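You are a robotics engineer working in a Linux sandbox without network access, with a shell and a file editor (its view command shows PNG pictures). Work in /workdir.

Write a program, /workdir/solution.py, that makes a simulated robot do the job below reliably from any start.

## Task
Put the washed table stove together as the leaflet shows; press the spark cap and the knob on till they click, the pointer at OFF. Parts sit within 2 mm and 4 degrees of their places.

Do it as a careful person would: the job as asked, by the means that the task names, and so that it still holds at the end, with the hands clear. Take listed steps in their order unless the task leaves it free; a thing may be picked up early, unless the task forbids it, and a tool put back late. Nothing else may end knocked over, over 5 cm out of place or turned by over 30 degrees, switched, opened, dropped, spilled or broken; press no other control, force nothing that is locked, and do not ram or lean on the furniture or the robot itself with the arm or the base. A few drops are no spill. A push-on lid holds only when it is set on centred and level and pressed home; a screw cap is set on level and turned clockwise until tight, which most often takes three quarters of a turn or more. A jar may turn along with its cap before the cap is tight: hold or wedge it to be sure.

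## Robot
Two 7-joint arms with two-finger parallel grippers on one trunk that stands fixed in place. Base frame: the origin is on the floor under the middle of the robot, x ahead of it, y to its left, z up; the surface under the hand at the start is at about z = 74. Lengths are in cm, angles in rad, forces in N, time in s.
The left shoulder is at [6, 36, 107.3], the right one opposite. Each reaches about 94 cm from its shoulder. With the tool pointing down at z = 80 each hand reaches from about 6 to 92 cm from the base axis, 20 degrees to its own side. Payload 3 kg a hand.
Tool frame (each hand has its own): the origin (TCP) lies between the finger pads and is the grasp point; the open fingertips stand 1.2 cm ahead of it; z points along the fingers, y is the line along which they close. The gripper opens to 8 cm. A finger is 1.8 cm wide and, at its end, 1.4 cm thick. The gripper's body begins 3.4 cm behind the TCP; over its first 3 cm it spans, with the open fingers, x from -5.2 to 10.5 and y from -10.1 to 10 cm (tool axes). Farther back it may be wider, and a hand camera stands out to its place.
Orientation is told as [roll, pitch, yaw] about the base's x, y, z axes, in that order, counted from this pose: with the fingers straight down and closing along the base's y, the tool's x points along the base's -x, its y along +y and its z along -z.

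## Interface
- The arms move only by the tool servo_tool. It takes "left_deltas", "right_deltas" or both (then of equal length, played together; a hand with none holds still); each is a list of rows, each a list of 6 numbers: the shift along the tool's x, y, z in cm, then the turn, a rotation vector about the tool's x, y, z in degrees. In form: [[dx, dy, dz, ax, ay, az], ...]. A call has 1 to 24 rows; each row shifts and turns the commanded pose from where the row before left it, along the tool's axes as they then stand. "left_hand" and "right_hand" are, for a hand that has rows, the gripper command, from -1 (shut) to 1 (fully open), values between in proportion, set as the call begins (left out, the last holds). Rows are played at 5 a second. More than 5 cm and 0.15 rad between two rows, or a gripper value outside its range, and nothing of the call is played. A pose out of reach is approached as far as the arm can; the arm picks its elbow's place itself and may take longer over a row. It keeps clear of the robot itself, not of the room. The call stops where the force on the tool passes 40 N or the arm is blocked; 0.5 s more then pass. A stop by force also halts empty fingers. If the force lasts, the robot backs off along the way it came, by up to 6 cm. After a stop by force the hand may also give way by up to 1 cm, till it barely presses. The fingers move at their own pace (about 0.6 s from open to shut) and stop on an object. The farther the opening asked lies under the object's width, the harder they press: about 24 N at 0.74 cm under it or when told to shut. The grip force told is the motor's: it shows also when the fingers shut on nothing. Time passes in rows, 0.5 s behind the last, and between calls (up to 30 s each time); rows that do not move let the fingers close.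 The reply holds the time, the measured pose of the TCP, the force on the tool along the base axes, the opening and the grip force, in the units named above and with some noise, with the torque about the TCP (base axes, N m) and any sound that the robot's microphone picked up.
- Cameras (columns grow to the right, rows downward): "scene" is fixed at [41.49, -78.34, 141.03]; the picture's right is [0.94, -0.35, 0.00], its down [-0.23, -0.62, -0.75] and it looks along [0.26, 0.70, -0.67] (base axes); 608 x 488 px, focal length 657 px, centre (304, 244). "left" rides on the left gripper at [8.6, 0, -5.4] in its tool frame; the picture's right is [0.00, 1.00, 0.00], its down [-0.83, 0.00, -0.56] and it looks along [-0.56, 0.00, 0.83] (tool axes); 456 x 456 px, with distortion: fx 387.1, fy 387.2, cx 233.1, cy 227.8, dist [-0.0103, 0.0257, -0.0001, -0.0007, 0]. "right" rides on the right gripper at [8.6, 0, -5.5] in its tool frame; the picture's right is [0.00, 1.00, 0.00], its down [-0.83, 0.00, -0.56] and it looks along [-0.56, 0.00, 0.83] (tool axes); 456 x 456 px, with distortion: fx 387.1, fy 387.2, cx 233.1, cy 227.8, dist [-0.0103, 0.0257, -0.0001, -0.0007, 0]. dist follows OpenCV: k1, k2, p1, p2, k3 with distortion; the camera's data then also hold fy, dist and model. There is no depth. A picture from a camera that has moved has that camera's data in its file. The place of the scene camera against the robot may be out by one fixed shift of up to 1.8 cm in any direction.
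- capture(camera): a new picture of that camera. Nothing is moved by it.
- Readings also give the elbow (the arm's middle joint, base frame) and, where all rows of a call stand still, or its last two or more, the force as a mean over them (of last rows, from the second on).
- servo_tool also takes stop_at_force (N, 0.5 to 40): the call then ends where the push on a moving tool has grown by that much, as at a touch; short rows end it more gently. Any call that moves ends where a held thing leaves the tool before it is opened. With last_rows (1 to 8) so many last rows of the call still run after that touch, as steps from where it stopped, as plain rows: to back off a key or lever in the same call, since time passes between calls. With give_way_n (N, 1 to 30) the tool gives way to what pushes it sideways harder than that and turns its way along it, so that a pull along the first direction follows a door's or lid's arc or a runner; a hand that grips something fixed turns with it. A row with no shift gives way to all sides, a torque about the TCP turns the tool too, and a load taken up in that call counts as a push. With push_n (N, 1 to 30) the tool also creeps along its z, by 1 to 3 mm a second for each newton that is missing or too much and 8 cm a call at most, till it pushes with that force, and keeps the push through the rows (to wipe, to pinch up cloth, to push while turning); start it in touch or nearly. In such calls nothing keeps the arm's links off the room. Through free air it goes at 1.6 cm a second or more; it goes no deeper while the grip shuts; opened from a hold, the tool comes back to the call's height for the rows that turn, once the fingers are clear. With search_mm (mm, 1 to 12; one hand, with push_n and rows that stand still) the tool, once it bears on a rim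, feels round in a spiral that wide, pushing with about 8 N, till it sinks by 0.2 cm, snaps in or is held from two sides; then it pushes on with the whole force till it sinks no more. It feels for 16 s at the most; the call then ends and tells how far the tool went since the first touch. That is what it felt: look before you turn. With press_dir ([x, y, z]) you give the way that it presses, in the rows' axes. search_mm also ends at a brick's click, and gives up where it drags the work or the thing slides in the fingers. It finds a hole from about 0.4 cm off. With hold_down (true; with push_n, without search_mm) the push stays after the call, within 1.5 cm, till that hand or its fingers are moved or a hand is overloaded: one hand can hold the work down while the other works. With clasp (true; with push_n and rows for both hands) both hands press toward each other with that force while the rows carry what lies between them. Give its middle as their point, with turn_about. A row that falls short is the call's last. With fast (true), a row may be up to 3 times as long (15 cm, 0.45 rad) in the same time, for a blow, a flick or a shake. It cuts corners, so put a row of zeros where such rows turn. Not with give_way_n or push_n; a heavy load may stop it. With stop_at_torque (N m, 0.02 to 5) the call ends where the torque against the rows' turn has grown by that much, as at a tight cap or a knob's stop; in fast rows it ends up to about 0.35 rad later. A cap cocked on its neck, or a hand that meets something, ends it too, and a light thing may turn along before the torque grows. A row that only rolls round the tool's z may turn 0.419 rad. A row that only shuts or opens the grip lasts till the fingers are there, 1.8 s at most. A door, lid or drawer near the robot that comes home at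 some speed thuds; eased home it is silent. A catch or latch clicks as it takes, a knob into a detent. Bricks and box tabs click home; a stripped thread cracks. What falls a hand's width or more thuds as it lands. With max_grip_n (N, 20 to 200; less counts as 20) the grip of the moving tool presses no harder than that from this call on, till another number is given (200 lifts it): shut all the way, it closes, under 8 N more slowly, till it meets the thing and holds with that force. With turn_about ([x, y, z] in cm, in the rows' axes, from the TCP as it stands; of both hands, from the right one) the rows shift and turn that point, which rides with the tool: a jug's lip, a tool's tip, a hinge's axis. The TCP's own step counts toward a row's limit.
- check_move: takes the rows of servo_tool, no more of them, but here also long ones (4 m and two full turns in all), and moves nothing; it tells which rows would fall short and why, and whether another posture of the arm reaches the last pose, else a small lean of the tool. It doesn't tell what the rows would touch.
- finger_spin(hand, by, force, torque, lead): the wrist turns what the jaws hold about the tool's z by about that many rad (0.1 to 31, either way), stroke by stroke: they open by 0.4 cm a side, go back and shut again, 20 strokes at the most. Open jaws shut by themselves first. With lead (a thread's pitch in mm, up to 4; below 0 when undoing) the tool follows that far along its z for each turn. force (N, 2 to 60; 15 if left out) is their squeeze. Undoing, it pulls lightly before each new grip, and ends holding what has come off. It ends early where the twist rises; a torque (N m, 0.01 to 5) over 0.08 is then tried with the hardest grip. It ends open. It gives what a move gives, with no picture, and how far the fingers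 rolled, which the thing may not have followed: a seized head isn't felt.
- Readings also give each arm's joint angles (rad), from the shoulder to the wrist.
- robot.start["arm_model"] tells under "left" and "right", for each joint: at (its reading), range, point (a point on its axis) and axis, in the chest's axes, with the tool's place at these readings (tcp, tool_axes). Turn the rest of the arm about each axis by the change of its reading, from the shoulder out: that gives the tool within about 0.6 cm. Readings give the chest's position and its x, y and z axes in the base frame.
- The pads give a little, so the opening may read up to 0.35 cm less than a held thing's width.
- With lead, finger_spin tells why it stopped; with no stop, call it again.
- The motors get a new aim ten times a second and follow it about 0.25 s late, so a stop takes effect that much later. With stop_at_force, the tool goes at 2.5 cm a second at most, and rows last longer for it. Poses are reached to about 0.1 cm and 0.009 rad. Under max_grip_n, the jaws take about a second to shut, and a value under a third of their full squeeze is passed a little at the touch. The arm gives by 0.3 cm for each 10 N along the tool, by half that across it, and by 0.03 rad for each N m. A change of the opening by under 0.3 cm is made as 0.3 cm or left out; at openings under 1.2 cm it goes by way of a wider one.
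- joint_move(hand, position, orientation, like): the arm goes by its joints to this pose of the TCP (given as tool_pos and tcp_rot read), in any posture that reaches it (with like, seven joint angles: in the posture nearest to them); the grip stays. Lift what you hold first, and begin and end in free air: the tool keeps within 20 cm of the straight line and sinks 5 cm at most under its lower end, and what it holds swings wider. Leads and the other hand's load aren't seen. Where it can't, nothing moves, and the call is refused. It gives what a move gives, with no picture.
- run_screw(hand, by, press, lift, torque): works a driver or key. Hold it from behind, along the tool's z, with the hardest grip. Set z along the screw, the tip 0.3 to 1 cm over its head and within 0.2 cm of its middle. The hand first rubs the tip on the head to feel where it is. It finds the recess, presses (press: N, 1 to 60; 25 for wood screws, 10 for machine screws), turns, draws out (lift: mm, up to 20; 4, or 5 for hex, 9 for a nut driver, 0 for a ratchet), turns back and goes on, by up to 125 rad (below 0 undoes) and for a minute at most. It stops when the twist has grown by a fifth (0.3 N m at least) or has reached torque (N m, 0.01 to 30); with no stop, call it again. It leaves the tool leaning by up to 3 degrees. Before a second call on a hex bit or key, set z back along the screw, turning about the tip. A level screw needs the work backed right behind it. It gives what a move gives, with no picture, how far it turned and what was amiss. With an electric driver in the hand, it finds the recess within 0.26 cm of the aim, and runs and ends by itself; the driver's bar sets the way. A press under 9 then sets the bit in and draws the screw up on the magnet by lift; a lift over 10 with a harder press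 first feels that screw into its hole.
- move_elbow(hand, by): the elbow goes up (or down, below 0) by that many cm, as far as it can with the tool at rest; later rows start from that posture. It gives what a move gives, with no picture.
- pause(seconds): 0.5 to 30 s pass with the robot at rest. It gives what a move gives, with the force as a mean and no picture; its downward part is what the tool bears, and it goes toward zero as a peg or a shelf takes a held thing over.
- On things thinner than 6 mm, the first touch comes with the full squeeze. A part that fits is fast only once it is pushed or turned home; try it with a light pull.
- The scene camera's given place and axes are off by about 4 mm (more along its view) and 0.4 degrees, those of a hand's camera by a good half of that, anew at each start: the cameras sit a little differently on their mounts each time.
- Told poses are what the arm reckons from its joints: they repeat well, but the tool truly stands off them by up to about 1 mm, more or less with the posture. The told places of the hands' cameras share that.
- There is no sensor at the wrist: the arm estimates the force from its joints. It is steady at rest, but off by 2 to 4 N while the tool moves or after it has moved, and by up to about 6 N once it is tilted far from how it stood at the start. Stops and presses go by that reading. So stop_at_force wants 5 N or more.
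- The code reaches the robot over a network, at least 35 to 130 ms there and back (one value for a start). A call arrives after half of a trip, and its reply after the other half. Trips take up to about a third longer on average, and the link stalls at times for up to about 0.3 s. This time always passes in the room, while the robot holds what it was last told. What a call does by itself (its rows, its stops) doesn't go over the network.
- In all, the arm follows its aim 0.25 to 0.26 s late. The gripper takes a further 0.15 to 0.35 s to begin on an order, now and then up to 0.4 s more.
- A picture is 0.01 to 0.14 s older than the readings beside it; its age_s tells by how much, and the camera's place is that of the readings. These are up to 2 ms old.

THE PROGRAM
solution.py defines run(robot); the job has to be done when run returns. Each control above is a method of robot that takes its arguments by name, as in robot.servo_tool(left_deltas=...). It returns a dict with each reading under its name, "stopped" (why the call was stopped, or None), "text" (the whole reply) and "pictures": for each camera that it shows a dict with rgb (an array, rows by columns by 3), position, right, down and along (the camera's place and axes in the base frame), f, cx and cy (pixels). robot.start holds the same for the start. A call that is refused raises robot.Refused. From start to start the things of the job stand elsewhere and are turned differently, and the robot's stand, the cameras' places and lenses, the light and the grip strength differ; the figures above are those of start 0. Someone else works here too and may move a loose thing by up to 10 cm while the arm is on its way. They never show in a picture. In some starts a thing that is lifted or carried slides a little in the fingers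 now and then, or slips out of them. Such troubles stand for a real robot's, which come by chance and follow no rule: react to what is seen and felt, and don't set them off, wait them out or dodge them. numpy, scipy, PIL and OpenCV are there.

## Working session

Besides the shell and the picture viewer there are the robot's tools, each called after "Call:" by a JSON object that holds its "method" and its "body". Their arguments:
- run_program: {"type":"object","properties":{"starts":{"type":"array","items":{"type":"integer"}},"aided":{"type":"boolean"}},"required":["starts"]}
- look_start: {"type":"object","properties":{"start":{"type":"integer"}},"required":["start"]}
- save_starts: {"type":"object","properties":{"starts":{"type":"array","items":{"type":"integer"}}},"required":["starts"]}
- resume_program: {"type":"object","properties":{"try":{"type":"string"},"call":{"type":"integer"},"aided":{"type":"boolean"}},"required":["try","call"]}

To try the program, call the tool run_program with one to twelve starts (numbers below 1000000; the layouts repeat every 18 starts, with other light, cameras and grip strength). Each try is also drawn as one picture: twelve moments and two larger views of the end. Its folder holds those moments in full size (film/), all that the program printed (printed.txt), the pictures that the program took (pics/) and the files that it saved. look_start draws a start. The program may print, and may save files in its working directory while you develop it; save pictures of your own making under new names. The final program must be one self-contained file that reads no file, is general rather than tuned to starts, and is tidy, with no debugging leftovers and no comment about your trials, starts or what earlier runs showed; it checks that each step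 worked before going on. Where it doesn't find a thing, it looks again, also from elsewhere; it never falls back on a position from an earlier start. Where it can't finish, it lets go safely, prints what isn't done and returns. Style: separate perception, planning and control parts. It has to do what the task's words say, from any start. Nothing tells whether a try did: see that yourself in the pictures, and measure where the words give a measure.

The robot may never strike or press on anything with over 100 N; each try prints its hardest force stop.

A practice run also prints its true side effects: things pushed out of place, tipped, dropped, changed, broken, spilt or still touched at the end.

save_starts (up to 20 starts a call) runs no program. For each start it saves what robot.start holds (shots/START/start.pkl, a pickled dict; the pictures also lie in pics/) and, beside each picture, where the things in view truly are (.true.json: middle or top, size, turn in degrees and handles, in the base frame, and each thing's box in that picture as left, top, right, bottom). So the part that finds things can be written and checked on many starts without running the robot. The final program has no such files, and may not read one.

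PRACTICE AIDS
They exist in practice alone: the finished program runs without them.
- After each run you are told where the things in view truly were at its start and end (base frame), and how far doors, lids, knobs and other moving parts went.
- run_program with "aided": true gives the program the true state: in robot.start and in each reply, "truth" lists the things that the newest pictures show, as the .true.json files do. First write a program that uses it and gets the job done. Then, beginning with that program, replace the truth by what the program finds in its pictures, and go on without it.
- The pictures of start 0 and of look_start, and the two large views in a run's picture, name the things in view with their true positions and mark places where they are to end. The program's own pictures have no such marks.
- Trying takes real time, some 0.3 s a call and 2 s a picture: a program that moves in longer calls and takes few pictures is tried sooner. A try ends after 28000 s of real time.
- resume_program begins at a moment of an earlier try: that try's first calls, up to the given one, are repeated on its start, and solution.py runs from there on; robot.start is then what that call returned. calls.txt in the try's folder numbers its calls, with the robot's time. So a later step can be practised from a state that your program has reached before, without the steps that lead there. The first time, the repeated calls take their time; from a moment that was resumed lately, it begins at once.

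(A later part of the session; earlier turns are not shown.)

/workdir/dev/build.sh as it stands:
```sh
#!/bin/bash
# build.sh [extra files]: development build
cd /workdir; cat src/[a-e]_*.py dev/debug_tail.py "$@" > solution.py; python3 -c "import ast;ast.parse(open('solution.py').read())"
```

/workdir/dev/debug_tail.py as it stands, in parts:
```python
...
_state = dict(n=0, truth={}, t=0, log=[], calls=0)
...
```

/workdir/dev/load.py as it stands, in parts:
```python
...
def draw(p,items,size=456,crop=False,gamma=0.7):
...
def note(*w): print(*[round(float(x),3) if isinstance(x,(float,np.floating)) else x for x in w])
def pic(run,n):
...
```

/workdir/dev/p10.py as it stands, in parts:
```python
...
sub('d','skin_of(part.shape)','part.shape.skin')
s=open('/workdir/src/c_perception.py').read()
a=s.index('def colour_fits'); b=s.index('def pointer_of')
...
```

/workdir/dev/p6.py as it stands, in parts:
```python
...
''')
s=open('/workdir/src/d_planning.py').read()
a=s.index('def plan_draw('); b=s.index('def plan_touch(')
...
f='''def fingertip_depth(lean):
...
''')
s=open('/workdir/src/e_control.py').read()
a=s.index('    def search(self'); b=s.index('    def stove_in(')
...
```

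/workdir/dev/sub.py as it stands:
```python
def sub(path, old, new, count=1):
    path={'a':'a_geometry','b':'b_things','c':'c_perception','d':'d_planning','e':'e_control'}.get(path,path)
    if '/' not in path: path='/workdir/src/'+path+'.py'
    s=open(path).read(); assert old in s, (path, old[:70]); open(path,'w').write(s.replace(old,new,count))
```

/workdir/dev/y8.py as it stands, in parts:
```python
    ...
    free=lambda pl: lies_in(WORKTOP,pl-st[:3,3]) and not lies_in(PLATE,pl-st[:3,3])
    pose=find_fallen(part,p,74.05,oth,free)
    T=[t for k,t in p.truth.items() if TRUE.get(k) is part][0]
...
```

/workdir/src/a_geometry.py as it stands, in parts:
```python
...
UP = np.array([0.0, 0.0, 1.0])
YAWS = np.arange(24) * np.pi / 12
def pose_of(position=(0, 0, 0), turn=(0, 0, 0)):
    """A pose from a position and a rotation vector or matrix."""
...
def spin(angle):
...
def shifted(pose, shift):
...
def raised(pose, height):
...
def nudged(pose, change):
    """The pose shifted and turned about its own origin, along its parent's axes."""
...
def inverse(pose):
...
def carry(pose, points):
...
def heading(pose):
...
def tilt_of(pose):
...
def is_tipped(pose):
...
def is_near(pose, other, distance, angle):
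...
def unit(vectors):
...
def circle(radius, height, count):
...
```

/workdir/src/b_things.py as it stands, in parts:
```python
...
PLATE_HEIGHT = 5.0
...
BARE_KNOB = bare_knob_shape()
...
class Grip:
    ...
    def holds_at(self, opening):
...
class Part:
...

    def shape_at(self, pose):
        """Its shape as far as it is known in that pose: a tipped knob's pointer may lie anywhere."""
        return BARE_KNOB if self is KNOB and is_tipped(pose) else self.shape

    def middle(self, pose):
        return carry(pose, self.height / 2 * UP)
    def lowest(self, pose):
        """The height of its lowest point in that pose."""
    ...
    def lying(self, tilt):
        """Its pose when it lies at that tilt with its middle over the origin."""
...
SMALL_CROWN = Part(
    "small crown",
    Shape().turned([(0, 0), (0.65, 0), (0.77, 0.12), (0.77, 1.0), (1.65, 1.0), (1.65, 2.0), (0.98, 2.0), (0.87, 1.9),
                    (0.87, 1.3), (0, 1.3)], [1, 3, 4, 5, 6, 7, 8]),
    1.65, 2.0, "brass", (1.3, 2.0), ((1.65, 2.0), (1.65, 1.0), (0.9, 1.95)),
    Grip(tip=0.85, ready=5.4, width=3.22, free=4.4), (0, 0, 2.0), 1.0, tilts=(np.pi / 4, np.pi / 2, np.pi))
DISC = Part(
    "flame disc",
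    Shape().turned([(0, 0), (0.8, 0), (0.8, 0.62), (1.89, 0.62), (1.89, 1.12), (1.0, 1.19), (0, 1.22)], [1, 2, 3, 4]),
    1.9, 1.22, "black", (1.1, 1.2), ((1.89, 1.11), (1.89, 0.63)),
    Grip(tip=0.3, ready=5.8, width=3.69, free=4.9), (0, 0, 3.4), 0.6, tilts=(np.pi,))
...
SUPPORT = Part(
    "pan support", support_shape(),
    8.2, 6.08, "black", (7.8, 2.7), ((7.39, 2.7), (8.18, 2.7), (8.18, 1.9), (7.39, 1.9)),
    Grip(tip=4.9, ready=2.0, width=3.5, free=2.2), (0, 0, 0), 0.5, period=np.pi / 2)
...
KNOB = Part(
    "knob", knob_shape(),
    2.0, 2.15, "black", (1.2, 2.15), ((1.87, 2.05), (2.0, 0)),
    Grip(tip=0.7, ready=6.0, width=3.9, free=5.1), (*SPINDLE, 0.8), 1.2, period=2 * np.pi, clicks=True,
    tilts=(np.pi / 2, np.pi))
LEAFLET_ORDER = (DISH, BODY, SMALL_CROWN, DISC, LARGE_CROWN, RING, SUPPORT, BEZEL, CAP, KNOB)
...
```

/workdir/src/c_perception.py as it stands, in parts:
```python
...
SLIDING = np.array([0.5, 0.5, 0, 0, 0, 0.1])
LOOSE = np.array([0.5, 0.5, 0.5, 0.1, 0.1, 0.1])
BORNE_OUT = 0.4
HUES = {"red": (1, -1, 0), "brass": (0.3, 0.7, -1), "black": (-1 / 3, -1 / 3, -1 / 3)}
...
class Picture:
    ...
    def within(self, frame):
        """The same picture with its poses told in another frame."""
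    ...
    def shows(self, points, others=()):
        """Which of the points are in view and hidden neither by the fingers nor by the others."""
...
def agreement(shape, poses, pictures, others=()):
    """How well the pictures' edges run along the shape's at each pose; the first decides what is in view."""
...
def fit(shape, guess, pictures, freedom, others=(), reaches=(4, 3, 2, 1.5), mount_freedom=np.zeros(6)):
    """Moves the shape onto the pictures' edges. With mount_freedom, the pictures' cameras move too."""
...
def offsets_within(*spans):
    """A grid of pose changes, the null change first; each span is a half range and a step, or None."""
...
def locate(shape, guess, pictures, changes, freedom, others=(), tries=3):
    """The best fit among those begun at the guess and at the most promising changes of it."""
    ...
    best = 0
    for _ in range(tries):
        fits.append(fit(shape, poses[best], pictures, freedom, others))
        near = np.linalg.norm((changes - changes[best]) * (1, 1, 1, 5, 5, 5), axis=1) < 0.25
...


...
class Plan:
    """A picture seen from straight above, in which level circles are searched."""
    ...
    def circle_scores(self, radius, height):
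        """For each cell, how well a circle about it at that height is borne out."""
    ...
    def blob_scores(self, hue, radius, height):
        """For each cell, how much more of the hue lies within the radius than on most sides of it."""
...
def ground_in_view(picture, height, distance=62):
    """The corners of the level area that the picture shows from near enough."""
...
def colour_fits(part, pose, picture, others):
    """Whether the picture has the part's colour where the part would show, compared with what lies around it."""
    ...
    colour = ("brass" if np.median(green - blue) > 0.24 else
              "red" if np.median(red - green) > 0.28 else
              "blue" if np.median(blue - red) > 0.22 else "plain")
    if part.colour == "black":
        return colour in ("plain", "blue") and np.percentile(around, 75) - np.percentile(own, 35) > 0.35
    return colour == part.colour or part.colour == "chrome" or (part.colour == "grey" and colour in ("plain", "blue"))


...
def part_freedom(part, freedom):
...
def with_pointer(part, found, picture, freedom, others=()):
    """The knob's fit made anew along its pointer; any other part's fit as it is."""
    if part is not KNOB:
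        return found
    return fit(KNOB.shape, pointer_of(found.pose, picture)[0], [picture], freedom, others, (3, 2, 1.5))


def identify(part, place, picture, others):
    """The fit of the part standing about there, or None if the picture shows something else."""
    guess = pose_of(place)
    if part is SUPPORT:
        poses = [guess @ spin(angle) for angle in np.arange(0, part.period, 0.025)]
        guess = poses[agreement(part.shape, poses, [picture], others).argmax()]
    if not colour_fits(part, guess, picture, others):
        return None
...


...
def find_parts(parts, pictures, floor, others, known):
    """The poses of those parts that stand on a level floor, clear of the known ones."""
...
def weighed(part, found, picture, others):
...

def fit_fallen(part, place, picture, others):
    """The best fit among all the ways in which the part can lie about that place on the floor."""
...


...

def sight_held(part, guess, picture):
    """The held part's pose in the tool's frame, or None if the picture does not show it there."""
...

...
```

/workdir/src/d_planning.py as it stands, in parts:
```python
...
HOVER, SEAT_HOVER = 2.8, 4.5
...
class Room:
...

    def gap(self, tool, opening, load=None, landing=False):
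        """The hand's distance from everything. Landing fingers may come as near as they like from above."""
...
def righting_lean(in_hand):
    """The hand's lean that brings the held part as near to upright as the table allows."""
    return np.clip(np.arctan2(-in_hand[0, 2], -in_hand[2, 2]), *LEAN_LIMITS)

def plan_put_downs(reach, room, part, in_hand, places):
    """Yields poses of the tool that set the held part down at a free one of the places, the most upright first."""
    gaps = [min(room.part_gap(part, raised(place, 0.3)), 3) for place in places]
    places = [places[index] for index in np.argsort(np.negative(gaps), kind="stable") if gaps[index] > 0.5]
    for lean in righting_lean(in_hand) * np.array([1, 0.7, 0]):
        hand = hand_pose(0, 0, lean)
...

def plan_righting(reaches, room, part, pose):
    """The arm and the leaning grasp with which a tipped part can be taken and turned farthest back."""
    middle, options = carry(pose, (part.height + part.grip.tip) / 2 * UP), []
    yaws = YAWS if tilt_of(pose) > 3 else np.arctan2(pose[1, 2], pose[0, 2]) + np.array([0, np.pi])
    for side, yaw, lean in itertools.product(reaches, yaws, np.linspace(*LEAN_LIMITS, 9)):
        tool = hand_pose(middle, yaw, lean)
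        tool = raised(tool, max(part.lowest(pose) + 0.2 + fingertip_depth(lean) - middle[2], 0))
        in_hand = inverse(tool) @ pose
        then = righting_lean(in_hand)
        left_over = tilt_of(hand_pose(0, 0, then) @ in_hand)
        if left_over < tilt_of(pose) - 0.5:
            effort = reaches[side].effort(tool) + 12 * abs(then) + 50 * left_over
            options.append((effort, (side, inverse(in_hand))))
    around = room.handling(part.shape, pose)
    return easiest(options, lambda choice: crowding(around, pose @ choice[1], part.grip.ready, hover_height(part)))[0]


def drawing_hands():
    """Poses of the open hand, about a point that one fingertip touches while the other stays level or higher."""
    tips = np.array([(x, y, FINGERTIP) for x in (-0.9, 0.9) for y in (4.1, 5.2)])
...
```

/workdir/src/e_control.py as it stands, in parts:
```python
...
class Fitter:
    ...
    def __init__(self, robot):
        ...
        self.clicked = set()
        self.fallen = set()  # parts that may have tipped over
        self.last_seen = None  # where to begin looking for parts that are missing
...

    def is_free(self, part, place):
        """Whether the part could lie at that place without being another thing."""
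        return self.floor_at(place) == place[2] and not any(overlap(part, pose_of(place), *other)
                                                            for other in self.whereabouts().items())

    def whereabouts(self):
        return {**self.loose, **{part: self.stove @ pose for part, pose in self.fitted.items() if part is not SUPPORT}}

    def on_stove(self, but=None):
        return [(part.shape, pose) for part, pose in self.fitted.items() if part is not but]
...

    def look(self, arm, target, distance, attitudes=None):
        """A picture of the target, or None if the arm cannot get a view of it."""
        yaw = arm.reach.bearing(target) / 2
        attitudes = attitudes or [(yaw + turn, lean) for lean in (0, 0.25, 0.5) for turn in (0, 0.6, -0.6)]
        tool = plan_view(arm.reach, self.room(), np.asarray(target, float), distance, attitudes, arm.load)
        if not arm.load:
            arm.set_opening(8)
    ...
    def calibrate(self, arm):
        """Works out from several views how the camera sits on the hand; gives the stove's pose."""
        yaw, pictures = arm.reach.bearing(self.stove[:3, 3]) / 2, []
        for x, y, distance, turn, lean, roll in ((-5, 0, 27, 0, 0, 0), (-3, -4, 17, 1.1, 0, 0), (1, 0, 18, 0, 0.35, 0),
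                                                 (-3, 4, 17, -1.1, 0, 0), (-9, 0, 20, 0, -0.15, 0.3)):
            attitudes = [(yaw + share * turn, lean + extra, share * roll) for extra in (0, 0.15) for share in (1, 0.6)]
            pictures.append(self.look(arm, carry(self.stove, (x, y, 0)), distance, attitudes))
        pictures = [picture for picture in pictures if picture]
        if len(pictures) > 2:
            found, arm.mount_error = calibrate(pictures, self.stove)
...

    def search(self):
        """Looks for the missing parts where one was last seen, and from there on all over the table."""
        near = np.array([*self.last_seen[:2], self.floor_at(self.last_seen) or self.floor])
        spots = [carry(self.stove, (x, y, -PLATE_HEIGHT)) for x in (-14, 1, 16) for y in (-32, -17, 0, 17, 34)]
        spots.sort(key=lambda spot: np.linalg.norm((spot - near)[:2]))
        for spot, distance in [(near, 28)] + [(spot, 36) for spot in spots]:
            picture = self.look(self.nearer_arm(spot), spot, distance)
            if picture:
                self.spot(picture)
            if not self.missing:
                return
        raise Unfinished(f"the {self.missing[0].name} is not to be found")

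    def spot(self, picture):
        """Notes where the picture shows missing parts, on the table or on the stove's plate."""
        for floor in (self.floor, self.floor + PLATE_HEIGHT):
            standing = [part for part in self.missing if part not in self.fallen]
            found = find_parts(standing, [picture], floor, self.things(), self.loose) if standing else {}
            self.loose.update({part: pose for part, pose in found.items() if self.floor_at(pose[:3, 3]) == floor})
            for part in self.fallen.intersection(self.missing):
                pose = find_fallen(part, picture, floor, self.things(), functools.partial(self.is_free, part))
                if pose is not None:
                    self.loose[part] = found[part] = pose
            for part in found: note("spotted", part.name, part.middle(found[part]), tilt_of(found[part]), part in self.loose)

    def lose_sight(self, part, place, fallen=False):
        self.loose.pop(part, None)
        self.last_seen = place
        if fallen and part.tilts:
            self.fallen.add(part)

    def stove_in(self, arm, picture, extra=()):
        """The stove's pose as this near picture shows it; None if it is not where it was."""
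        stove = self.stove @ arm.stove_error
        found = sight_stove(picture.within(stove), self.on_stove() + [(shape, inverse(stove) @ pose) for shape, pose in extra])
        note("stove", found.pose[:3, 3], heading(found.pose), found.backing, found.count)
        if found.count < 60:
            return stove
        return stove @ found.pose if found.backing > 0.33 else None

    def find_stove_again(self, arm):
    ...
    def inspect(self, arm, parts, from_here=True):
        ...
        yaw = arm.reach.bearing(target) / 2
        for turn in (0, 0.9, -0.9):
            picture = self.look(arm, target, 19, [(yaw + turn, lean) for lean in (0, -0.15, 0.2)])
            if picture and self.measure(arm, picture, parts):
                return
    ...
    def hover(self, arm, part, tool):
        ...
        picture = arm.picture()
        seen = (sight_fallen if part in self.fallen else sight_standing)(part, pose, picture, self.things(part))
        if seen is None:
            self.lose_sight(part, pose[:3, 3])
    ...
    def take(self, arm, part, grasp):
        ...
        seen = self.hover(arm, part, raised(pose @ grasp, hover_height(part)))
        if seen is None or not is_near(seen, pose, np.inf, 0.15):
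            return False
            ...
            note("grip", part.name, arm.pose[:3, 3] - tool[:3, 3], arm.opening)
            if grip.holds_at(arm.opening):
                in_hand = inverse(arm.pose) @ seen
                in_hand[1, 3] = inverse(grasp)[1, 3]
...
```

```bash
cd /workdir/dev; cat > p11.py <<'E'
from sub import sub
sub('c','np.median(red - green) > 0.28','np.median(red - green) > 0.24')
sub('c','np.percentile(own, 35) > 0.35','np.percentile(own, 35) > 0.42')
sub('c','''    if part is not KNOB:
        return found
    return fit(KNOB.shape''','''    if part is not KNOB or is_tipped(found.pose):
        return found
    return fit(KNOB.shape''')
s=open('/workdir/src/c_perception.py').read()
a=s.index('def fit_fallen'); b=s.index('def sight_held')
s=s[:a]+'''def best_of(fits):
    return max(fits, key=lambda found: found.backing, default=None)


def fit_near(part, guess, picture, others, changes, freedom):
    """The part's best fit among those begun at changes of the guess."""
    if not (part.period or is_tipped(guess)):
        freedom = part_freedom(part, freedom)
    found = locate(BARE_KNOB if part is KNOB else part.shape, guess, [picture], changes, freedom, others, 4)
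    return weighed(part, with_pointer(part, found, picture, freedom, others), picture, others)


def fit_askew(part, guess, picture, others):
    changes = offsets_within((0.6, 0.15), (0.6, 0.15), (0.35, 0.35), (0.09, 0.09), (0.09, 0.09))
    return fit_near(part, guess, picture, others, changes, LOOSE)


def fit_fallen(part, place, picture, others):
    """The best fit among all the ways in which the part can lie on a level floor about that place."""
    changes, fits = offsets_within(*[(0.4 + 0.6 * part.radius, 0.16)] * 2), []
    for tilt in (0, *part.tilts):
        starts = []
        for turn in YAWS[:1 if tilt in (0, np.pi) else None]:
            poses = [nudged(pose_of(place, (0, 0, turn)) @ part.lying(tilt), change) for change in changes]
            scores = agreement(BARE_KNOB if part is KNOB else part.shape, poses, [picture], others)
            starts.append((scores.max(), poses[scores.argmax()]))
        fits += [fit_near(part, start, picture, others, np.zeros((1, 6)), SLIDING * (1, 1, 1, 1, 1, 3))
                 for _, start in sorted(starts, key=lambda start: -start[0])[:4]]
    note("fallen", part.name, place, " ".join(f"{tilt_of(f.pose):.1f}:{f.backing:.2f}" for f in fits))
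    return best_of(fits)


def find_fallen(part, picture, floor, others, is_free):
    """The fit of a part that may have tipped over, found by its colour at a free place; or None."""
    plan = Plan(picture, *ground_in_view(picture, floor))
    middle = (part.radius + part.height / 2) / 2
    peaks = plan.peaks(plan.blob_scores(HUES[part.colour], part.radius, floor + middle), 30, 0.08)
    places = [np.array([*place, floor]) for place, _ in peaks]
    places = [place for place in places if is_free(place) and picture.shows(place[None] + middle * UP, others)[0]]
    return best_of([fit_fallen(part, place, picture, others) for place in places[:2]])


def find_askew(part, picture, near, others, is_free):
    """The fit of a part that leans on other things, within a hand's width of that place; or None."""
    starts, size = [], part.radius + 8
    for tilt in np.vstack([np.zeros(3), circle(0.14, 0, 6), circle(0.28, 0, 12), circle(0.42, 0, 16)]):
        frame = pose_of(near, tilt)
        plan = Plan(picture.within(frame), (-size, -size), (size, size))
        for level in np.arange(-2, 6, 0.5):
            scores = np.mean([plan.circle_scores(radius, level + height) for radius, height in part.rims], axis=0)
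            starts += [(score, frame @ pose_of((*place, level))) for place, score in plan.peaks(scores, 2, 0.12)]
    guesses = []
    for _, pose in sorted(starts, key=lambda start: -start[0])[:150]:
        pose = turned_right(part, pose, picture, others)
        if len(guesses) < 6 and is_free(np.array([*pose[:2, 3], part.lowest(pose)])) \\
                and colour_fits(part, pose, picture, others) \\
                and not any(is_near(pose, guess, 0.8, 0.15) for guess in guesses):
            guesses.append(pose)
    fits = [fit_askew(part, guess, picture, others) for guess in guesses]
    note("askew", part.name, " ".join(f"{f.pose[:3, 3]} {tilt_of(f.pose):.2f}:{f.backing:.2f}" for f in fits))
    return best_of(fits)


def sight_loose(part, guess, picture, others, fallen):
    """The part's pose in a near picture, if it lies within a finger's width of the guess; else None."""
    turns = (0.06, 0.02) if part is SUPPORT else (0.15, 0.15) if is_tipped(guess) else None
    changes = offsets_within((1.2, 0.15), (1.2, 0.15), None, None, None, turns)
    found = fit_near(part, guess, picture, others, changes, SLIDING + (0, 0, 0.04, 0, 0, 0))
    note("standing", part.name, found.pose[:3, 3], heading(found.pose), found.backing, found.count)
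    if fallen:
        rivals = [fit_askew(part, start, picture, others) for start in (guess, found.pose)]
        if part.tilts:
            rivals.append(fit_fallen(part, np.array([*part.middle(guess)[:2], part.lowest(guess)]), picture, others))
        if best_of(rivals).backing > found.backing + 0.08:
            found = best_of(rivals)
            note("rival", found.pose[:3, 3], tilt_of(found.pose), found.backing)
    return found.pose if found.backing > BORNE_OUT else None


'''+s[b:]
open('/workdir/src/c_perception.py','w').write(s)
sub('c','''def identify(part, place, picture, others):
    """The fit of the part standing about there, or None if the picture shows something else."""
    guess = pose_of(place)
    if part is SUPPORT:
        poses = [guess @ spin(angle) for angle in np.arange(0, part.period, 0.025)]
        guess = poses[agreement(part.shape, poses, [picture], others).argmax()]
''','''def turned_right(part, pose, picture, others):
    """The pan support's pose turned so that its arms lie as in the picture; any other part's as it is."""
    if part is not SUPPORT:
        return pose
    poses = [pose @ spin(angle) for angle in np.arange(0, part.period, 0.025)]
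    return poses[agreement(part.shape, poses, [picture], others).argmax()]


def identify(part, place, picture, others):
    """The fit of the part standing about there, or None if the picture shows something else."""
    guess = turned_right(part, pose_of(place), picture, others)
''')
sub('c','''    for _ in range(tries):
        fits.append''','''    for _ in range(min(tries, len(poses))):
        fits.append''')
sub('b','''    def shape_at(self, pose):
        """Its shape as far as it is known in that pose: a tipped knob's pointer may lie anywhere."""
        return BARE_KNOB if self is KNOB and is_tipped(pose) else self.shape

''','')
# ---- control
s=open('/workdir/src/e_control.py').read()
a=s.index('    def is_free('); b=s.index('    def on_stove(')
s=s[:a]+'''    def is_free(self, part, place):
        """Whether the part could lie with its lowest point at that height without being another thing."""
        floor = self.floor_at(place)
        fitted = {other: self.stove @ pose for other, pose in self.fitted.items() if other is not SUPPORT}
        alike = [item for item in {**self.loose, **fitted}.items() if item[0].colour == part.colour]
        return floor is not None and self.floor - 0.5 < place[2] < floor + 4.5 and part.radius + place[2] > floor \\
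            and all(np.linalg.norm((place - pose[:3, 3])[:2]) > 0.9 for _, pose in alike)

'''+s[b:]
a=s.index('    def search('); b=s.index('    def stove_in(')
s=s[:a]+'''    def search(self):
        """Looks for the missing parts where one was last seen, and from there on all over the table."""
        near = np.array([*self.last_seen[:2], self.floor_at(self.last_seen) or self.floor])
        spots = [carry(self.stove, (x, y, -PLATE_HEIGHT)) for x in (-14, 1, 16) for y in (-32, -17, 0, 17, 34)]
        spots.sort(key=lambda spot: np.linalg.norm((spot - near)[:2]))
        views = [(near, 28, turn) for turn in ((0, 1.1, -1.1) if self.fallen & set(self.missing) else (0,))]
        for spot, distance, turn in views + [(spot, 36, 0) for spot in spots]:
            picture = self.look(self.nearer_arm(spot), spot, distance, turn)
            if picture:
                self.spot(picture, near if spot is near else None)
            if not self.missing:
                return
        raise Unfinished(f"the {self.missing[0].name} is not to be found")

    def spot(self, picture, near=None):
        """Notes where the picture shows missing parts; near a given place, fallen ones may lean on other things."""
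        floors = (self.floor, self.floor + PLATE_HEIGHT)
        for floor in floors:
            standing = [part for part in self.missing if not (part.tilts and part in self.fallen)]
            found = find_parts(standing, [picture], floor, self.things(), self.loose) if standing else {}
            self.loose.update({part: pose for part, pose in found.items() if self.floor_at(pose[:3, 3]) == floor})
            for part in found: note("spotted", part.name, part.middle(found[part]), part in self.loose)
        for part in self.fallen.intersection(self.missing):
            is_free, others = functools.partial(self.is_free, part), self.things()
            fits = [find_fallen(part, picture, floor, others, is_free) for floor in floors if part.tilts]
            if near is not None and not any(found and found.backing > 0.6 for found in fits):
                fits += [find_fallen(part, picture, floors[1] + rise, others, is_free) for rise in (1, 2) if part.tilts]
                fits += [fit_askew(part, found.pose, picture, others) for found in fits if found]
                fits.append(find_askew(part, picture, near, others, is_free))
            found = best_of(filter(None, fits))
            if found and found.backing > 0.5:
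                self.loose[part] = found.pose
                note("spotted", part.name, part.middle(found.pose), tilt_of(found.pose), found.backing)

    def lose_sight(self, part, place, fallen=False):
        self.loose.pop(part, None)
        self.last_seen = place
        if fallen:
            self.fallen.add(part)

'''+s[b:]
open('/workdir/src/e_control.py','w').write(s)
sub('e','''    def look(self, arm, target, distance, attitudes=None):
        """A picture of the target, or None if the arm cannot get a view of it."""
        yaw = arm.reach.bearing(target) / 2
        attitudes = attitudes or [(yaw + turn, lean) for lean in (0, 0.25, 0.5) for turn in (0, 0.6, -0.6)]
        tool''','''    def look(self, arm, target, distance, turn=0.0, lean=0.0, roll=0.0):
        """A picture of the target from about that side, or None if the arm cannot get a view of it."""
        yaw = arm.reach.bearing(target) / 2 + turn
        attitudes = [(yaw + aside, lean + extra, share * roll) for share in (1, 0.5)
                     for extra in (0, 0.15, -0.15, 0.3, 0.5) for aside in (0, 0.4, -0.4)]
        tool''')
sub('e','''        yaw, pictures = arm.reach.bearing(self.stove[:3, 3]) / 2, []
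        for x, y, distance, turn, lean, roll in ((-5, 0, 27, 0, 0, 0), (-3, -4, 17, 1.1, 0, 0), (1, 0, 18, 0, 0.35, 0),
                                                 (-3, 4, 17, -1.1, 0, 0), (-9, 0, 20, 0, -0.15, 0.3)):
            attitudes = [(yaw + share * turn, lean + extra, share * roll) for extra in (0, 0.15) for share in (1, 0.6)]
            pictures.append(self.look(arm, carry(self.stove, (x, y, 0)), distance, attitudes))
        pictures = [picture for picture in pictures if picture]
''','''        views = ((-5, 0, 27), (-3, -4, 17, 1.1), (1, 0, 18, 0, 0.35), (-3, 4, 17, -1.1), (-9, 0, 20, 0, -0.15, 0.3))
        pictures = [self.look(arm, carry(self.stove, (x, y, 0)), *view) for x, y, *view in views]
        pictures = [picture for picture in pictures if picture]
''')
sub('e','''        yaw = arm.reach.bearing(target) / 2
        for turn in (0, 0.9, -0.9):
            picture = self.look(arm, target, 19, [(yaw + turn, lean) for lean in (0, -0.15, 0.2)])
''','''        for turn in (0, 0.9, -0.9):
            picture = self.look(arm, target, 19, turn)
''')
sub('e','''        seen = (sight_fallen if part in self.fallen else sight_standing)(part, pose, picture, self.things(part))
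''','''        seen = sight_loose(part, pose, picture, self.things(part), part in self.fallen)
''')
sub('e','''            if grip.holds_at(arm.opening):
''','''            if grip.holds_at(arm.opening) or (is_tipped(seen) and arm.opening > 1):
''')
sub('e','''        if seen is None or not is_near(seen, pose, np.inf, 0.15):''','''        if seen is None or not is_near(seen, pose, np.inf, 0.15 if part.period else np.inf) \\
                or seen[:3, 2] @ pose[:3, 2] < np.cos(0.12):''')
sub('e','# parts that may have tipped over','# parts that may have tipped over or lie askew')
# ---- planning
s=open('/workdir/src/d_planning.py').read()
a=s.index('def plan_righting('); b=s.index('def drawing_hands(')
s=s[:a]+'''def plan_righting(reaches, room, part, pose):
    """The arm and the grasp with which a tipped part can be turned farthest back, or at least be taken away."""
    middle, options = carry(pose, (part.height + part.grip.tip) / 2 * UP), []
    lies_along = np.arctan2(pose[1, 2], pose[0, 2])
    yaws = [(yaw, 0) for yaw in YAWS] if tilt_of(pose) > 2.8 else \\
        [(lies_along + quarter * np.pi / 2 + aside, aside) for quarter in range(4) for aside in (0, 0.25, -0.25)]
    for side, (yaw, aside), lean, rise in itertools.product(reaches, yaws, np.linspace(*LEAN_LIMITS, 9), (0, 0.6)):
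        tool = hand_pose(middle, yaw, lean)
        tool = raised(tool, max(part.lowest(pose) + 0.2 + fingertip_depth(lean) - middle[2], 0))
        in_hand = inverse(shifted(tool, -rise * tool[:3, 2])) @ pose
        then = righting_lean(in_hand)
        left_over = tilt_of(hand_pose(0, 0, then) @ in_hand)
        effort = reaches[side].effort(tool) + 12 * abs(then) + 50 * left_over + 20 * (abs(aside) + rise)
        options.append((effort, (side, inverse(in_hand))))
    around = room.handling(part.shape, pose)
    return easiest(options, lambda choice: crowding(around, pose @ choice[1], part.grip.ready, hover_height(part)))[0]


'''+s[b:]
open('/workdir/src/d_planning.py','w').write(s)
sub('d','''    return np.clip(np.arctan2(-in_hand[0, 2], -in_hand[2, 2]), *LEAN_LIMITS)''','''    return np.clip(np.arctan2(-in_hand[0, 2], -in_hand[2, 2]), *LEAN_LIMITS) * (abs(in_hand[1, 2]) < 0.6)''')
sub('d','''    gaps = [min(room.part_gap(part, raised(place, 0.3)), 3) for place in places]
    places = [places[index] for index in np.argsort(np.negative(gaps), kind="stable") if gaps[index] > 0.5]
''','''    places = sorted((place for place in places if room.part_gap(part, raised(place, 0.3)) > 0.5),
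                    key=lambda place: -room.openness(place[:3, 3]))
''')
sub('d','''    def gap(self, tool''','''    def openness(self, place):
        """How much room a low hand has about the place; flat things take less of it."""
        x, y, z = (self.points - place).T
        return min((np.hypot(x, y) + 3 * np.maximum(3.5 - z, 0)).min(), 13)

    def gap(self, tool''')
E
python3 p11.py; sed -i 's/^    pose=find_fallen(part,p,74.05,oth,free)/    f=find_fallen(part,p,74.05,oth,free); pose=f.pose if f and f.backing>0.5 else None/' y8.py; python3 y8.py | grep "=>"
cat > hook_drop.py <<'E'


_rng = None
_put0 = Fitter.put_on_seat
def _put(self, arm, part):
    global _rng
    if _rng is None: _rng = np.random.default_rng(int(abs(self.stove[0, 3]) * 1e5) % 9973)
    if part not in _DROPS: return _put0(self, arm, part)
    _DROPS.remove(part)
    tool, _ = plan_setting(arm.reach, self.room(), part, arm.load[1], self.stove @ self.release_pose(part))
    way = unit((arm.pose - tool)[:3, 3] * (1, 1, 0)) * _rng.uniform(1.5, 10)
    end = shifted(tool, way + (0, 0, SEAT_HOVER))
    while self.room().gap(end, arm.opening, arm.load) < 1.3: end = raised(end, 0.5)
    self.travel(arm, end)
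    note("SABOTAGE release", part.name, way)
    if arm.load:
        arm.set_opening(part.grip.free); arm.load = None
    return False
Fitter.put_on_seat = _put
_DROPS = list(LEAFLET_ORDER)
_spot0 = Fitter.spot
def _spot(self, picture, near=None):
    before = self.missing; t = _time.process_time(); _spot0(self, picture, near)
    for part in before:
        T = [t for n, t in _state['truth'].items() if n.split()[-1] == part.name.split()[-1] and ('small' in n) == (part in (SMALL_CROWN, DISC))]
        note("TRUTH", part.name, T and (T[0]['centre'], T[0].get('tilt')), 'near', near, round(_time.process_time() - t, 1))
Fitter.spot = _spot
_fit_part1 = Fitter.fit_part
def _fit_part2(self, part):
    try: _fit_part1(self, part)
    except Unfinished as e:
        note("UNFINISHED", e); raise
Fitter.fit_part = _fit_part2
E
cd ..; bash dev/build.sh dev/hook_drop.py
```

```text
=> 024_start6 67 (array([ 63.12, -40.37,  76.06]), 90, 0) [63.2, -40.3, 76.0] 90 90.0 1.7
=> 024_start6 68 (array([ 63.2 , -40.29,  76.06]), 90, -179) [63.2, -40.3, 76.0] 90 90.0 1.7
=> 024_start6 69 None [63.2, -40.3, 76.0] 90 90.0 1.7
=> 024_start6 70 (array([ 63.19, -40.31,  76.06]), 90, -180) [63.2, -40.3, 76.0] 90 90.0 1.7
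=> 024_start6 71 (array([ 63.78, -40.37,  75.12]), 0, 0) [63.7, -40.3, 75.1] 0 101.0 1.6
=> 024_start6 75 (array([ 58.16, -19.11,  75.12]), 0, 0) [58.1, -19.1, 75.1] 0 -158.0 1.7
=> 024_start6 79 (array([ 57.54, -14.39,  75.12]), 0, 0) [57.5, -14.3, 75.1] 0 -139.0 1.8
=> 024_start6 80 None [57.5, -14.3, 75.1] 0 -139.0 1.9
=> 024_start6 81 (array([ 57.51, -14.37,  75.12]), 0, 0) [57.5, -14.3, 75.1] 0 -139.0 1.8
=> 024_start2 60 (array([ 54.82, -38.83,  76.06]), 90, 1) [54.9, -38.7, 76.0] 90 91.0 1.7
=> 024_start2 61 (array([ 54.88, -38.76,  76.06]), 90, 1) [54.9, -38.7, 76.0] 90 91.0 1.8
=> 024_start6 57 (array([73.45, 26.64, 75.15]), 90, 75) [73.4, 26.7, 75.1] 90 165.0 0.5
=> 024_start6 58 (array([73.48, 26.7 , 75.15]), 90, 75) [73.4, 26.7, 75.1] 90 165.0 1.0
=> 024_start2 52 (array([69.44, 28.53, 75.15]), 90, 63) [69.5, 28.6, 75.1] 90 -27.0 1.0
=> 023_start2 18 (array([46.81,  4.09, 75.15]), 90, -149) [46.8, 4.2, 75.1] 87 120.0 0.9
=> 023_start2 22 (array([47.16,  3.39, 75.15]), 90, -156) [47.2, 3.5, 75.1] 90 115.0 0.9
=> 024_start3 25 (array([69.99, 20.94, 75.22]), 45, -64) [70.0, 20.9, 75.2] 45 -135.0 2.8
```

Call:
{"method": "run_program", "body": {"starts": [4,5,7], "aided": true}}

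```text
start 4: the program ran to its end; ended at 455 s after 225 calls; force stops 0; side effects: none; picture: runs/025_start4/film.png
truly, at the start (base frame, cm): blue spill dish middle [73.1, -19.9, 74.7], turned -90.0 degrees; burner body middle [57.1, -16.7, 75.4], turned 157.0 degrees; small brass crown middle [60.2, 37.1, 75.0], turned 60.0 degrees; small flame disc middle [58.8, 15.9, 74.6], turned -95.0 degrees; large brass crown middle [58.6, -32.1, 74.7], turned 151.0 degrees; black flame ring middle [56.5, 28.5, 74.5], turned 89.0 degrees; pan support middle [74.9, 23.4, 77.0], turned -90.0 degrees; chrome bezel middle [72.0, -39.5, 74.3], turned -84.0 degrees; stove knob middle [81.8, -32.7, 75.1], turned -34.0 degrees; red spark cap middle [76.3, 34.9, 74.8], turned -112.0 degrees; table stove middle [68.5, 1.0, 77.5], turned -90.0 degrees; stove leaflet middle [91.8, -4.5, 88.7], turned -89.0 degrees; steel katori bowl middle [47.8, -53.5, 75.4], turned 90.0 degrees; coconut cham-cham middle [61.8, -57.2, 75.5], turned -180.0 degrees; sweets plate middle [61.8, -60.0, 74.8], turned 90.0 degrees; press handle middle [59.8, 49.3, 74.8], turned -180.0 degrees
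truly, at the end (base frame, cm): blue spill dish middle [70.9, 1.0, 79.7], turned -91.0 degrees; burner body middle [71.0, 1.1, 80.5], turned 173.0 degrees; small brass crown middle [70.9, 1.1, 82.0], turned 105.0 degrees; small flame disc middle [70.9, 1.2, 83.0], turned -77.0 degrees; large brass crown middle [67.4, -4.9, 80.9], turned 174.0 degrees; black flame ring middle [50.3, 28.6, 74.5], turned 89.0 degrees; pan support middle [74.9, 23.4, 77.0], turned -90.0 degrees; chrome bezel middle [72.0, -39.5, 74.3], turned -84.0 degrees; stove knob middle [81.8, -32.7, 75.1], turned -34.0 degrees; red spark cap middle [76.3, 34.9, 74.8], turned -112.0 degrees; table stove middle [68.5, 1.0, 77.5], turned -90.0 degrees; steel katori bowl middle [47.8, -53.5, 75.4], turned 90.0 degrees; steel katori bowl middle [47.8, -64.5, 75.4], turned 90.0 degrees; coconut cham-cham middle [61.8, -57.2, 75.5], turned -180.0 degrees; stove leaflet middle [91.8, -4.5, 88.7], turned -89.0 degrees; sweets plate middle [61.8, -60.0, 74.8], turned 90.0 degrees
Stopped: no hand can get at the large crown
Not done: large crown (not fitted); flame ring (not fitted); pan support (not fitted); bezel (not fitted); spark cap (not fitted); knob (not fitted)

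start 5: the program ran to its end; ended at 284 s after 139 calls; force stops 0; side effects: none; picture: runs/025_start5/film.png
truly, at the start (base frame, cm): blue spill dish middle [62.7, -10.3, 74.7], turned -89.0 degrees; burner body middle [47.8, -10.9, 75.4], turned -17.0 degrees; small brass crown middle [52.1, 31.5, 75.0], turned 126.0 degrees; small flame disc middle [46.0, 31.4, 74.6], turned 101.0 degrees; large brass crown middle [47.5, -24.4, 74.7], turned -124.0 degrees; black flame ring middle [47.5, 41.9, 74.5], turned -173.0 degrees; pan support middle [70.3, 38.2, 77.0], turned -95.0 degrees; chrome bezel middle [58.7, -23.5, 74.3], turned -109.0 degrees; stove knob middle [71.4, -22.2, 75.1], turned -74.0 degrees; red spark cap middle [58.4, 43.4, 74.8], turned -33.0 degrees; table stove middle [58.5, 11.0, 77.5], turned -90.0 degrees; stove leaflet middle [80.3, 4.7, 88.7], turned -88.0 degrees; press handle middle [49.8, 59.3, 74.8], turned -180.0 degrees; coconut cham-cham middle [51.8, -47.2, 75.5], turned -180.0 degrees; sweets plate middle [51.8, -50.0, 74.8], turned 90.0 degrees; steel katori bowl middle [37.8, -43.5, 75.4], turned 90.0 degrees
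truly, at the end (base frame, cm): blue spill dish middle [61.0, 11.1, 79.7], turned -91.0 degrees; burner body middle [61.0, 11.1, 80.5], turned -30.0 degrees; small brass crown middle [58.8, 16.1, 80.5], turned 171.0 degrees; small flame disc middle [46.0, 31.4, 74.6], turned 101.0 degrees; large brass crown middle [47.5, -24.4, 74.7], turned -124.0 degrees; black flame ring middle [47.5, 41.9, 74.5], turned -173.0 degrees; pan support middle [70.3, 38.2, 77.0], turned -95.0 degrees; chrome bezel middle [58.7, -23.5, 74.3], turned -109.0 degrees; stove knob middle [71.4, -22.2, 75.1], turned -74.0 degrees; red spark cap middle [58.4, 43.4, 74.8], turned -33.0 degrees; steel katori bowl middle [37.8, -43.5, 75.4], turned 90.0 degrees; steel katori bowl middle [37.8, -54.5, 75.4], turned 90.0 degrees; table stove middle [58.5, 11.0, 77.5], turned -90.0 degrees; coconut cham-cham middle [51.8, -47.2, 75.5], turned -180.0 degrees; coconut cham-cham middle [51.8, -52.7, 75.5], turned -180.0 degrees; sweets plate middle [51.8, -50.0, 74.8], turned 90.0 degrees
Stopped: no hand can get at the small crown
Not done: small crown (not fitted); flame disc (not fitted); large crown (not fitted); flame ring (not fitted); pan support (not fitted); bezel (not fitted); spark cap (not fitted); knob (not fitted)

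start 7: the program ran to its end; ended at 438 s after 201 calls; force stops 0; side effects: none; picture: runs/025_start7/film.png
truly, at the start (base frame, cm): blue spill dish middle [74.8, -16.1, 74.7], turned -91.0 degrees; burner body middle [59.7, -15.2, 75.4], turned 81.0 degrees; small brass crown middle [65.7, 26.9, 75.0], turned -97.0 degrees; small flame disc middle [67.1, 42.5, 74.6], turned 117.0 degrees; large brass crown middle [57.5, -28.1, 74.7], turned 76.0 degrees; black flame ring middle [56.0, 30.6, 74.5], turned -167.0 degrees; pan support middle [83.4, 32.8, 77.0], turned 155.0 degrees; chrome bezel middle [67.8, -31.3, 74.3], turned 105.0 degrees; stove knob middle [81.7, -29.2, 75.1], turned 51.0 degrees; red spark cap middle [56.2, 21.5, 74.8], turned 92.0 degrees; table stove middle [68.5, 6.0, 77.5], turned -90.0 degrees; stove leaflet middle [90.3, -3.0, 88.7], turned -88.0 degrees; steel katori bowl middle [47.8, -48.5, 75.4], turned 90.0 degrees
truly, at the end (base frame, cm): blue spill dish middle [71.0, 6.1, 79.7], turned -91.0 degrees; burner body middle [71.0, 6.1, 80.5], turned 111.0 degrees; small brass crown middle [71.0, 6.1, 82.0], turned -90.0 degrees; small flame disc middle [70.3, 11.4, 80.6], turned 117.0 degrees; large brass crown middle [57.5, -28.1, 74.7], turned 76.0 degrees; black flame ring middle [56.0, 30.6, 74.5], turned -167.0 degrees; pan support middle [83.4, 32.8, 77.0], turned 155.0 degrees; chrome bezel middle [67.8, -31.3, 74.3], turned 105.0 degrees; stove knob middle [81.7, -29.2, 75.1], turned 51.0 degrees; red spark cap middle [56.2, 21.5, 74.8], turned 92.0 degrees; steel katori bowl middle [47.8, -48.5, 75.4], turned 90.0 degrees; table stove middle [68.5, 6.0, 77.5], turned -90.0 degrees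; steel katori bowl middle [47.8, -59.5, 75.4], turned 90.0 degrees; coconut cham-cham middle [61.8, -52.3, 75.5], turned -180.0 degrees; sweets plate middle [61.8, -55.0, 74.8], turned 90.0 degrees; coconut cham-cham middle [61.8, -57.8, 75.5], turned -180.0 degrees
Stopped: no hand can get at the flame disc
Not done: flame disc (not fitted); large crown (not fitted); flame ring (not fitted); pan support (not fitted); bezel (not fitted); spark cap (not fitted); knob (not fitted)
```

```bash
cd /workdir; cat > dev/s2.sh <<'E'
#!/bin/bash
for d in runs/$1*; do echo == $d; grep -E "SABO|TRUTH|UNFIN|putback|askew|rival|spotted|draw|eased|route|lost|thud" $d/notes.txt | sed -e 's/np.float64//g; s/array//g; s/  */ /g; s/\(\.[0-9][0-9]\)[0-9]*/\1/g' | cut -c1-${2:-170} | tail -${3:-40}; done
E
bash dev/s2.sh 025; cd dev; cat > y9.py <<'E'
from load import *
ims=[]
for run in sys.argv[1:]:
    run,*n=run.split(':'); d=glob.glob(f'/workdir/runs/{run}')[0]
    n=int(n[0]) if n else len(glob.glob(d+'/p*.pkl'))-2
    ims.append(draw(pic(run,n),[],440))
while len(ims)%3: ims.append(ims[0]*0)
cv2.imwrite('m1.png',np.vstack([np.hstack(ims[i:i+3]) for i in range(0,len(ims),3)]))
E
python3 y9.py 025_start4 025_start5 025_start7
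```

```text
== runs/025_start4
[104s c50 p16] SABOTAGE release spill dish [ 0.21 -2.10 -0. ]
[144s c69 p23] spotted spill dish [71.88 -1.38 79.70] True
[144s c69 p23] TRUTH spill dish ([71.2, -1.3, 80.7], 7) near [70.98 1.02 79.02] 0.3
[165s c74 p24] rival [71.3 -1.19 79.96] 0.11 0.82
[205s c102 p29] SABOTAGE release burner body [-2.59 -3.30 -0. ]
[211s c106 p30] spotted burner body [68.49 -2.21 80.48] True
[211s c106 p30] TRUTH burner body ([68.3, -2.3, 80.7], 0) near [68.31 -2.26 79.02] 0.5
[275s c138 p35] SABOTAGE release small crown [-2.73 9.15 -0. ]
[281s c142 p36] spotted small crown [68.31 10.24 80.02] 0.0 0.79
[281s c142 p36] TRUTH small crown ([68.4, 10.2, 80.0], 0) near [68.41 10.21 79.02] 2.5
[338s c171 p41] SABOTAGE release flame disc [-5.40 6.62 -0. ]
[344s c175 p42] spotted flame disc [65.89 19.23 74.63] 0.0 0.91
[344s c175 p42] TRUTH flame disc ([66.0, 19.1, 74.6], 0) near [65.51 7.76 79.02] 0.5
[344s c175 p42] draw flame disc left (([0., 0., 0.]), (0.26)) [-8. 0. 0.]
[434s c217 p48] SABOTAGE release large crown [-2.30 -6.18 -0. ]
[441s c221 p49] spotted large crown [67.69 -5.04 79.77] True
[441s c221 p49] TRUTH large crown ([67.4, -4.9, 80.9], 16) near [68.58 -5.23 79.02] 0.3
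[441s c221 p49] UNFINISHED no hand can get at the large crown
== runs/025_start5
[110s c51 p17] SABOTAGE release spill dish [ 0.17 -2.26 -0. ]
[148s c70 p24] askew spill dish [61.24 8.68 80.09] 0.11:0.81 [61.69 8.69 79.56] 0.10:0.59 [61.21 8.69 80.12] 0.12:0.79 [63.10 8.69 78.17] 0.04:0.53 [61.64 8.62 79.61] 0.0
[148s c70 p24] spotted spill dish [61.25 8.61 80.78 ] 0.11 0.80
[148s c70 p24] TRUTH spill dish ([61.3, 8.6, 80.7], 6) near [61.04 11.04 79.03] 20.5
[216s c100 p29] SABOTAGE release burner body [-3.10 -5.12 -0. ]
[223s c104 p30] spotted burner body [59.09 7.18 80.49] True
[223s c104 p30] TRUTH burner body ([58.9, 7.2, 80.7], 0) near [58.02 5.97 79.03] 0.4
[272s c133 p35] SABOTAGE release small crown [-2.24 5.04 -0. ]
[278s c137 p36] spotted small crown [59.02 16.20 80.03] 0.0 0.60
[278s c137 p36] TRUTH small crown ([58.8, 16.1, 80.5], 7) near [58.89 16.09 79.03] 2.5
[278s c137 p36] UNFINISHED no hand can get at the small crown
== runs/025_start7
[110s c51 p16] SABOTAGE release spill dish [ 0.80 -4.67 -0. ]
[117s c55 p17] askew spill dish [71.76 1.31 79.90] 0.14:0.77 [72.53 1.48 79.07] 0.14:0.51 [72.39 1.43 78.36 ] 0.06:0.58 [72.28 1.32 78.58] 0.04:0.54 [73.96 1.85 77.78] 0.
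[117s c55 p17] spotted spill dish [71.76 1.21 80.58] 0.14 0.76
[117s c55 p17] TRUTH spill dish ([71.7, 1.2, 80.5], 8) near [71.74 -5.13 74.00] 20.2
[194s c86 p22] SABOTAGE release burner body [-3.61 -6.75 -0. ]
[211s c92 p23] spotted burner body [66.96 -1.91 80.46] True
[211s c92 p23] TRUTH burner body ([66.9, -1.9, 80.6], 5) near [67.3 -0.75 79.00] 0.5
[232s c97 p24] rival [66.96 -1.71 79.12] 0.08 0.84
[247s c107 p25] putback burner body [ 59.74 -15.11 77.58] (([0. , 0.03, 0. ]), (0.0)) [ 0.01 -0.04 0.01]
[268s c114 p26] spotted burner body [ 59.73 -14.96 75.46] True
[268s c114 p26] TRUTH burner body ([59.7, -15.0, 75.4], 0) near [ 59.72 -15.13 74.00] 0.2
[333s c147 p31] SABOTAGE release small crown [-0.71 2.81 -0. ]
[347s c156 p34] TRUTH small crown ([68.8, 26.7, 75.0], 0) near None 0.1
[352s c159 p35] TRUTH small crown ([68.8, 26.7, 75.0], 0) near [70.10 6.34 79.00] 0.2
[354s c161 p36] TRUTH small crown ([68.8, 26.7, 75.0], 0) near None 0.3
[357s c164 p37] TRUTH small crown ([68.8, 26.7, 75.0], 0) near None 0.3
[361s c166 p38] spotted small crown [68.80 26.73 75.00] True
[361s c166 p38] TRUTH small crown ([68.8, 26.7, 75.0], 0) near None 0.2
[418s c195 p43] SABOTAGE release flame disc [-0.39 3.70 -0. ]
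[425s c199 p44] askew flame disc [73.98 4.84 78.65] 0.14:0.00 [72.47 5.66 80.31] 0.42:0.40 [72.83 5.27 79.68 ] 0.01:0.39 [72.66 5.31 80.06] 0.42:0.64 [72.28 5.65 80.20] 0
[425s c199 p44] spotted flame disc [72.43 5.41 80.62] 0.41 0.64
[425s c199 p44] TRUTH flame disc ([70.3, 11.4, 80.6], 7) near [70.52 9.68 79.00] 9.0
[425s c199 p44] UNFINISHED no hand can get at the flame disc
```

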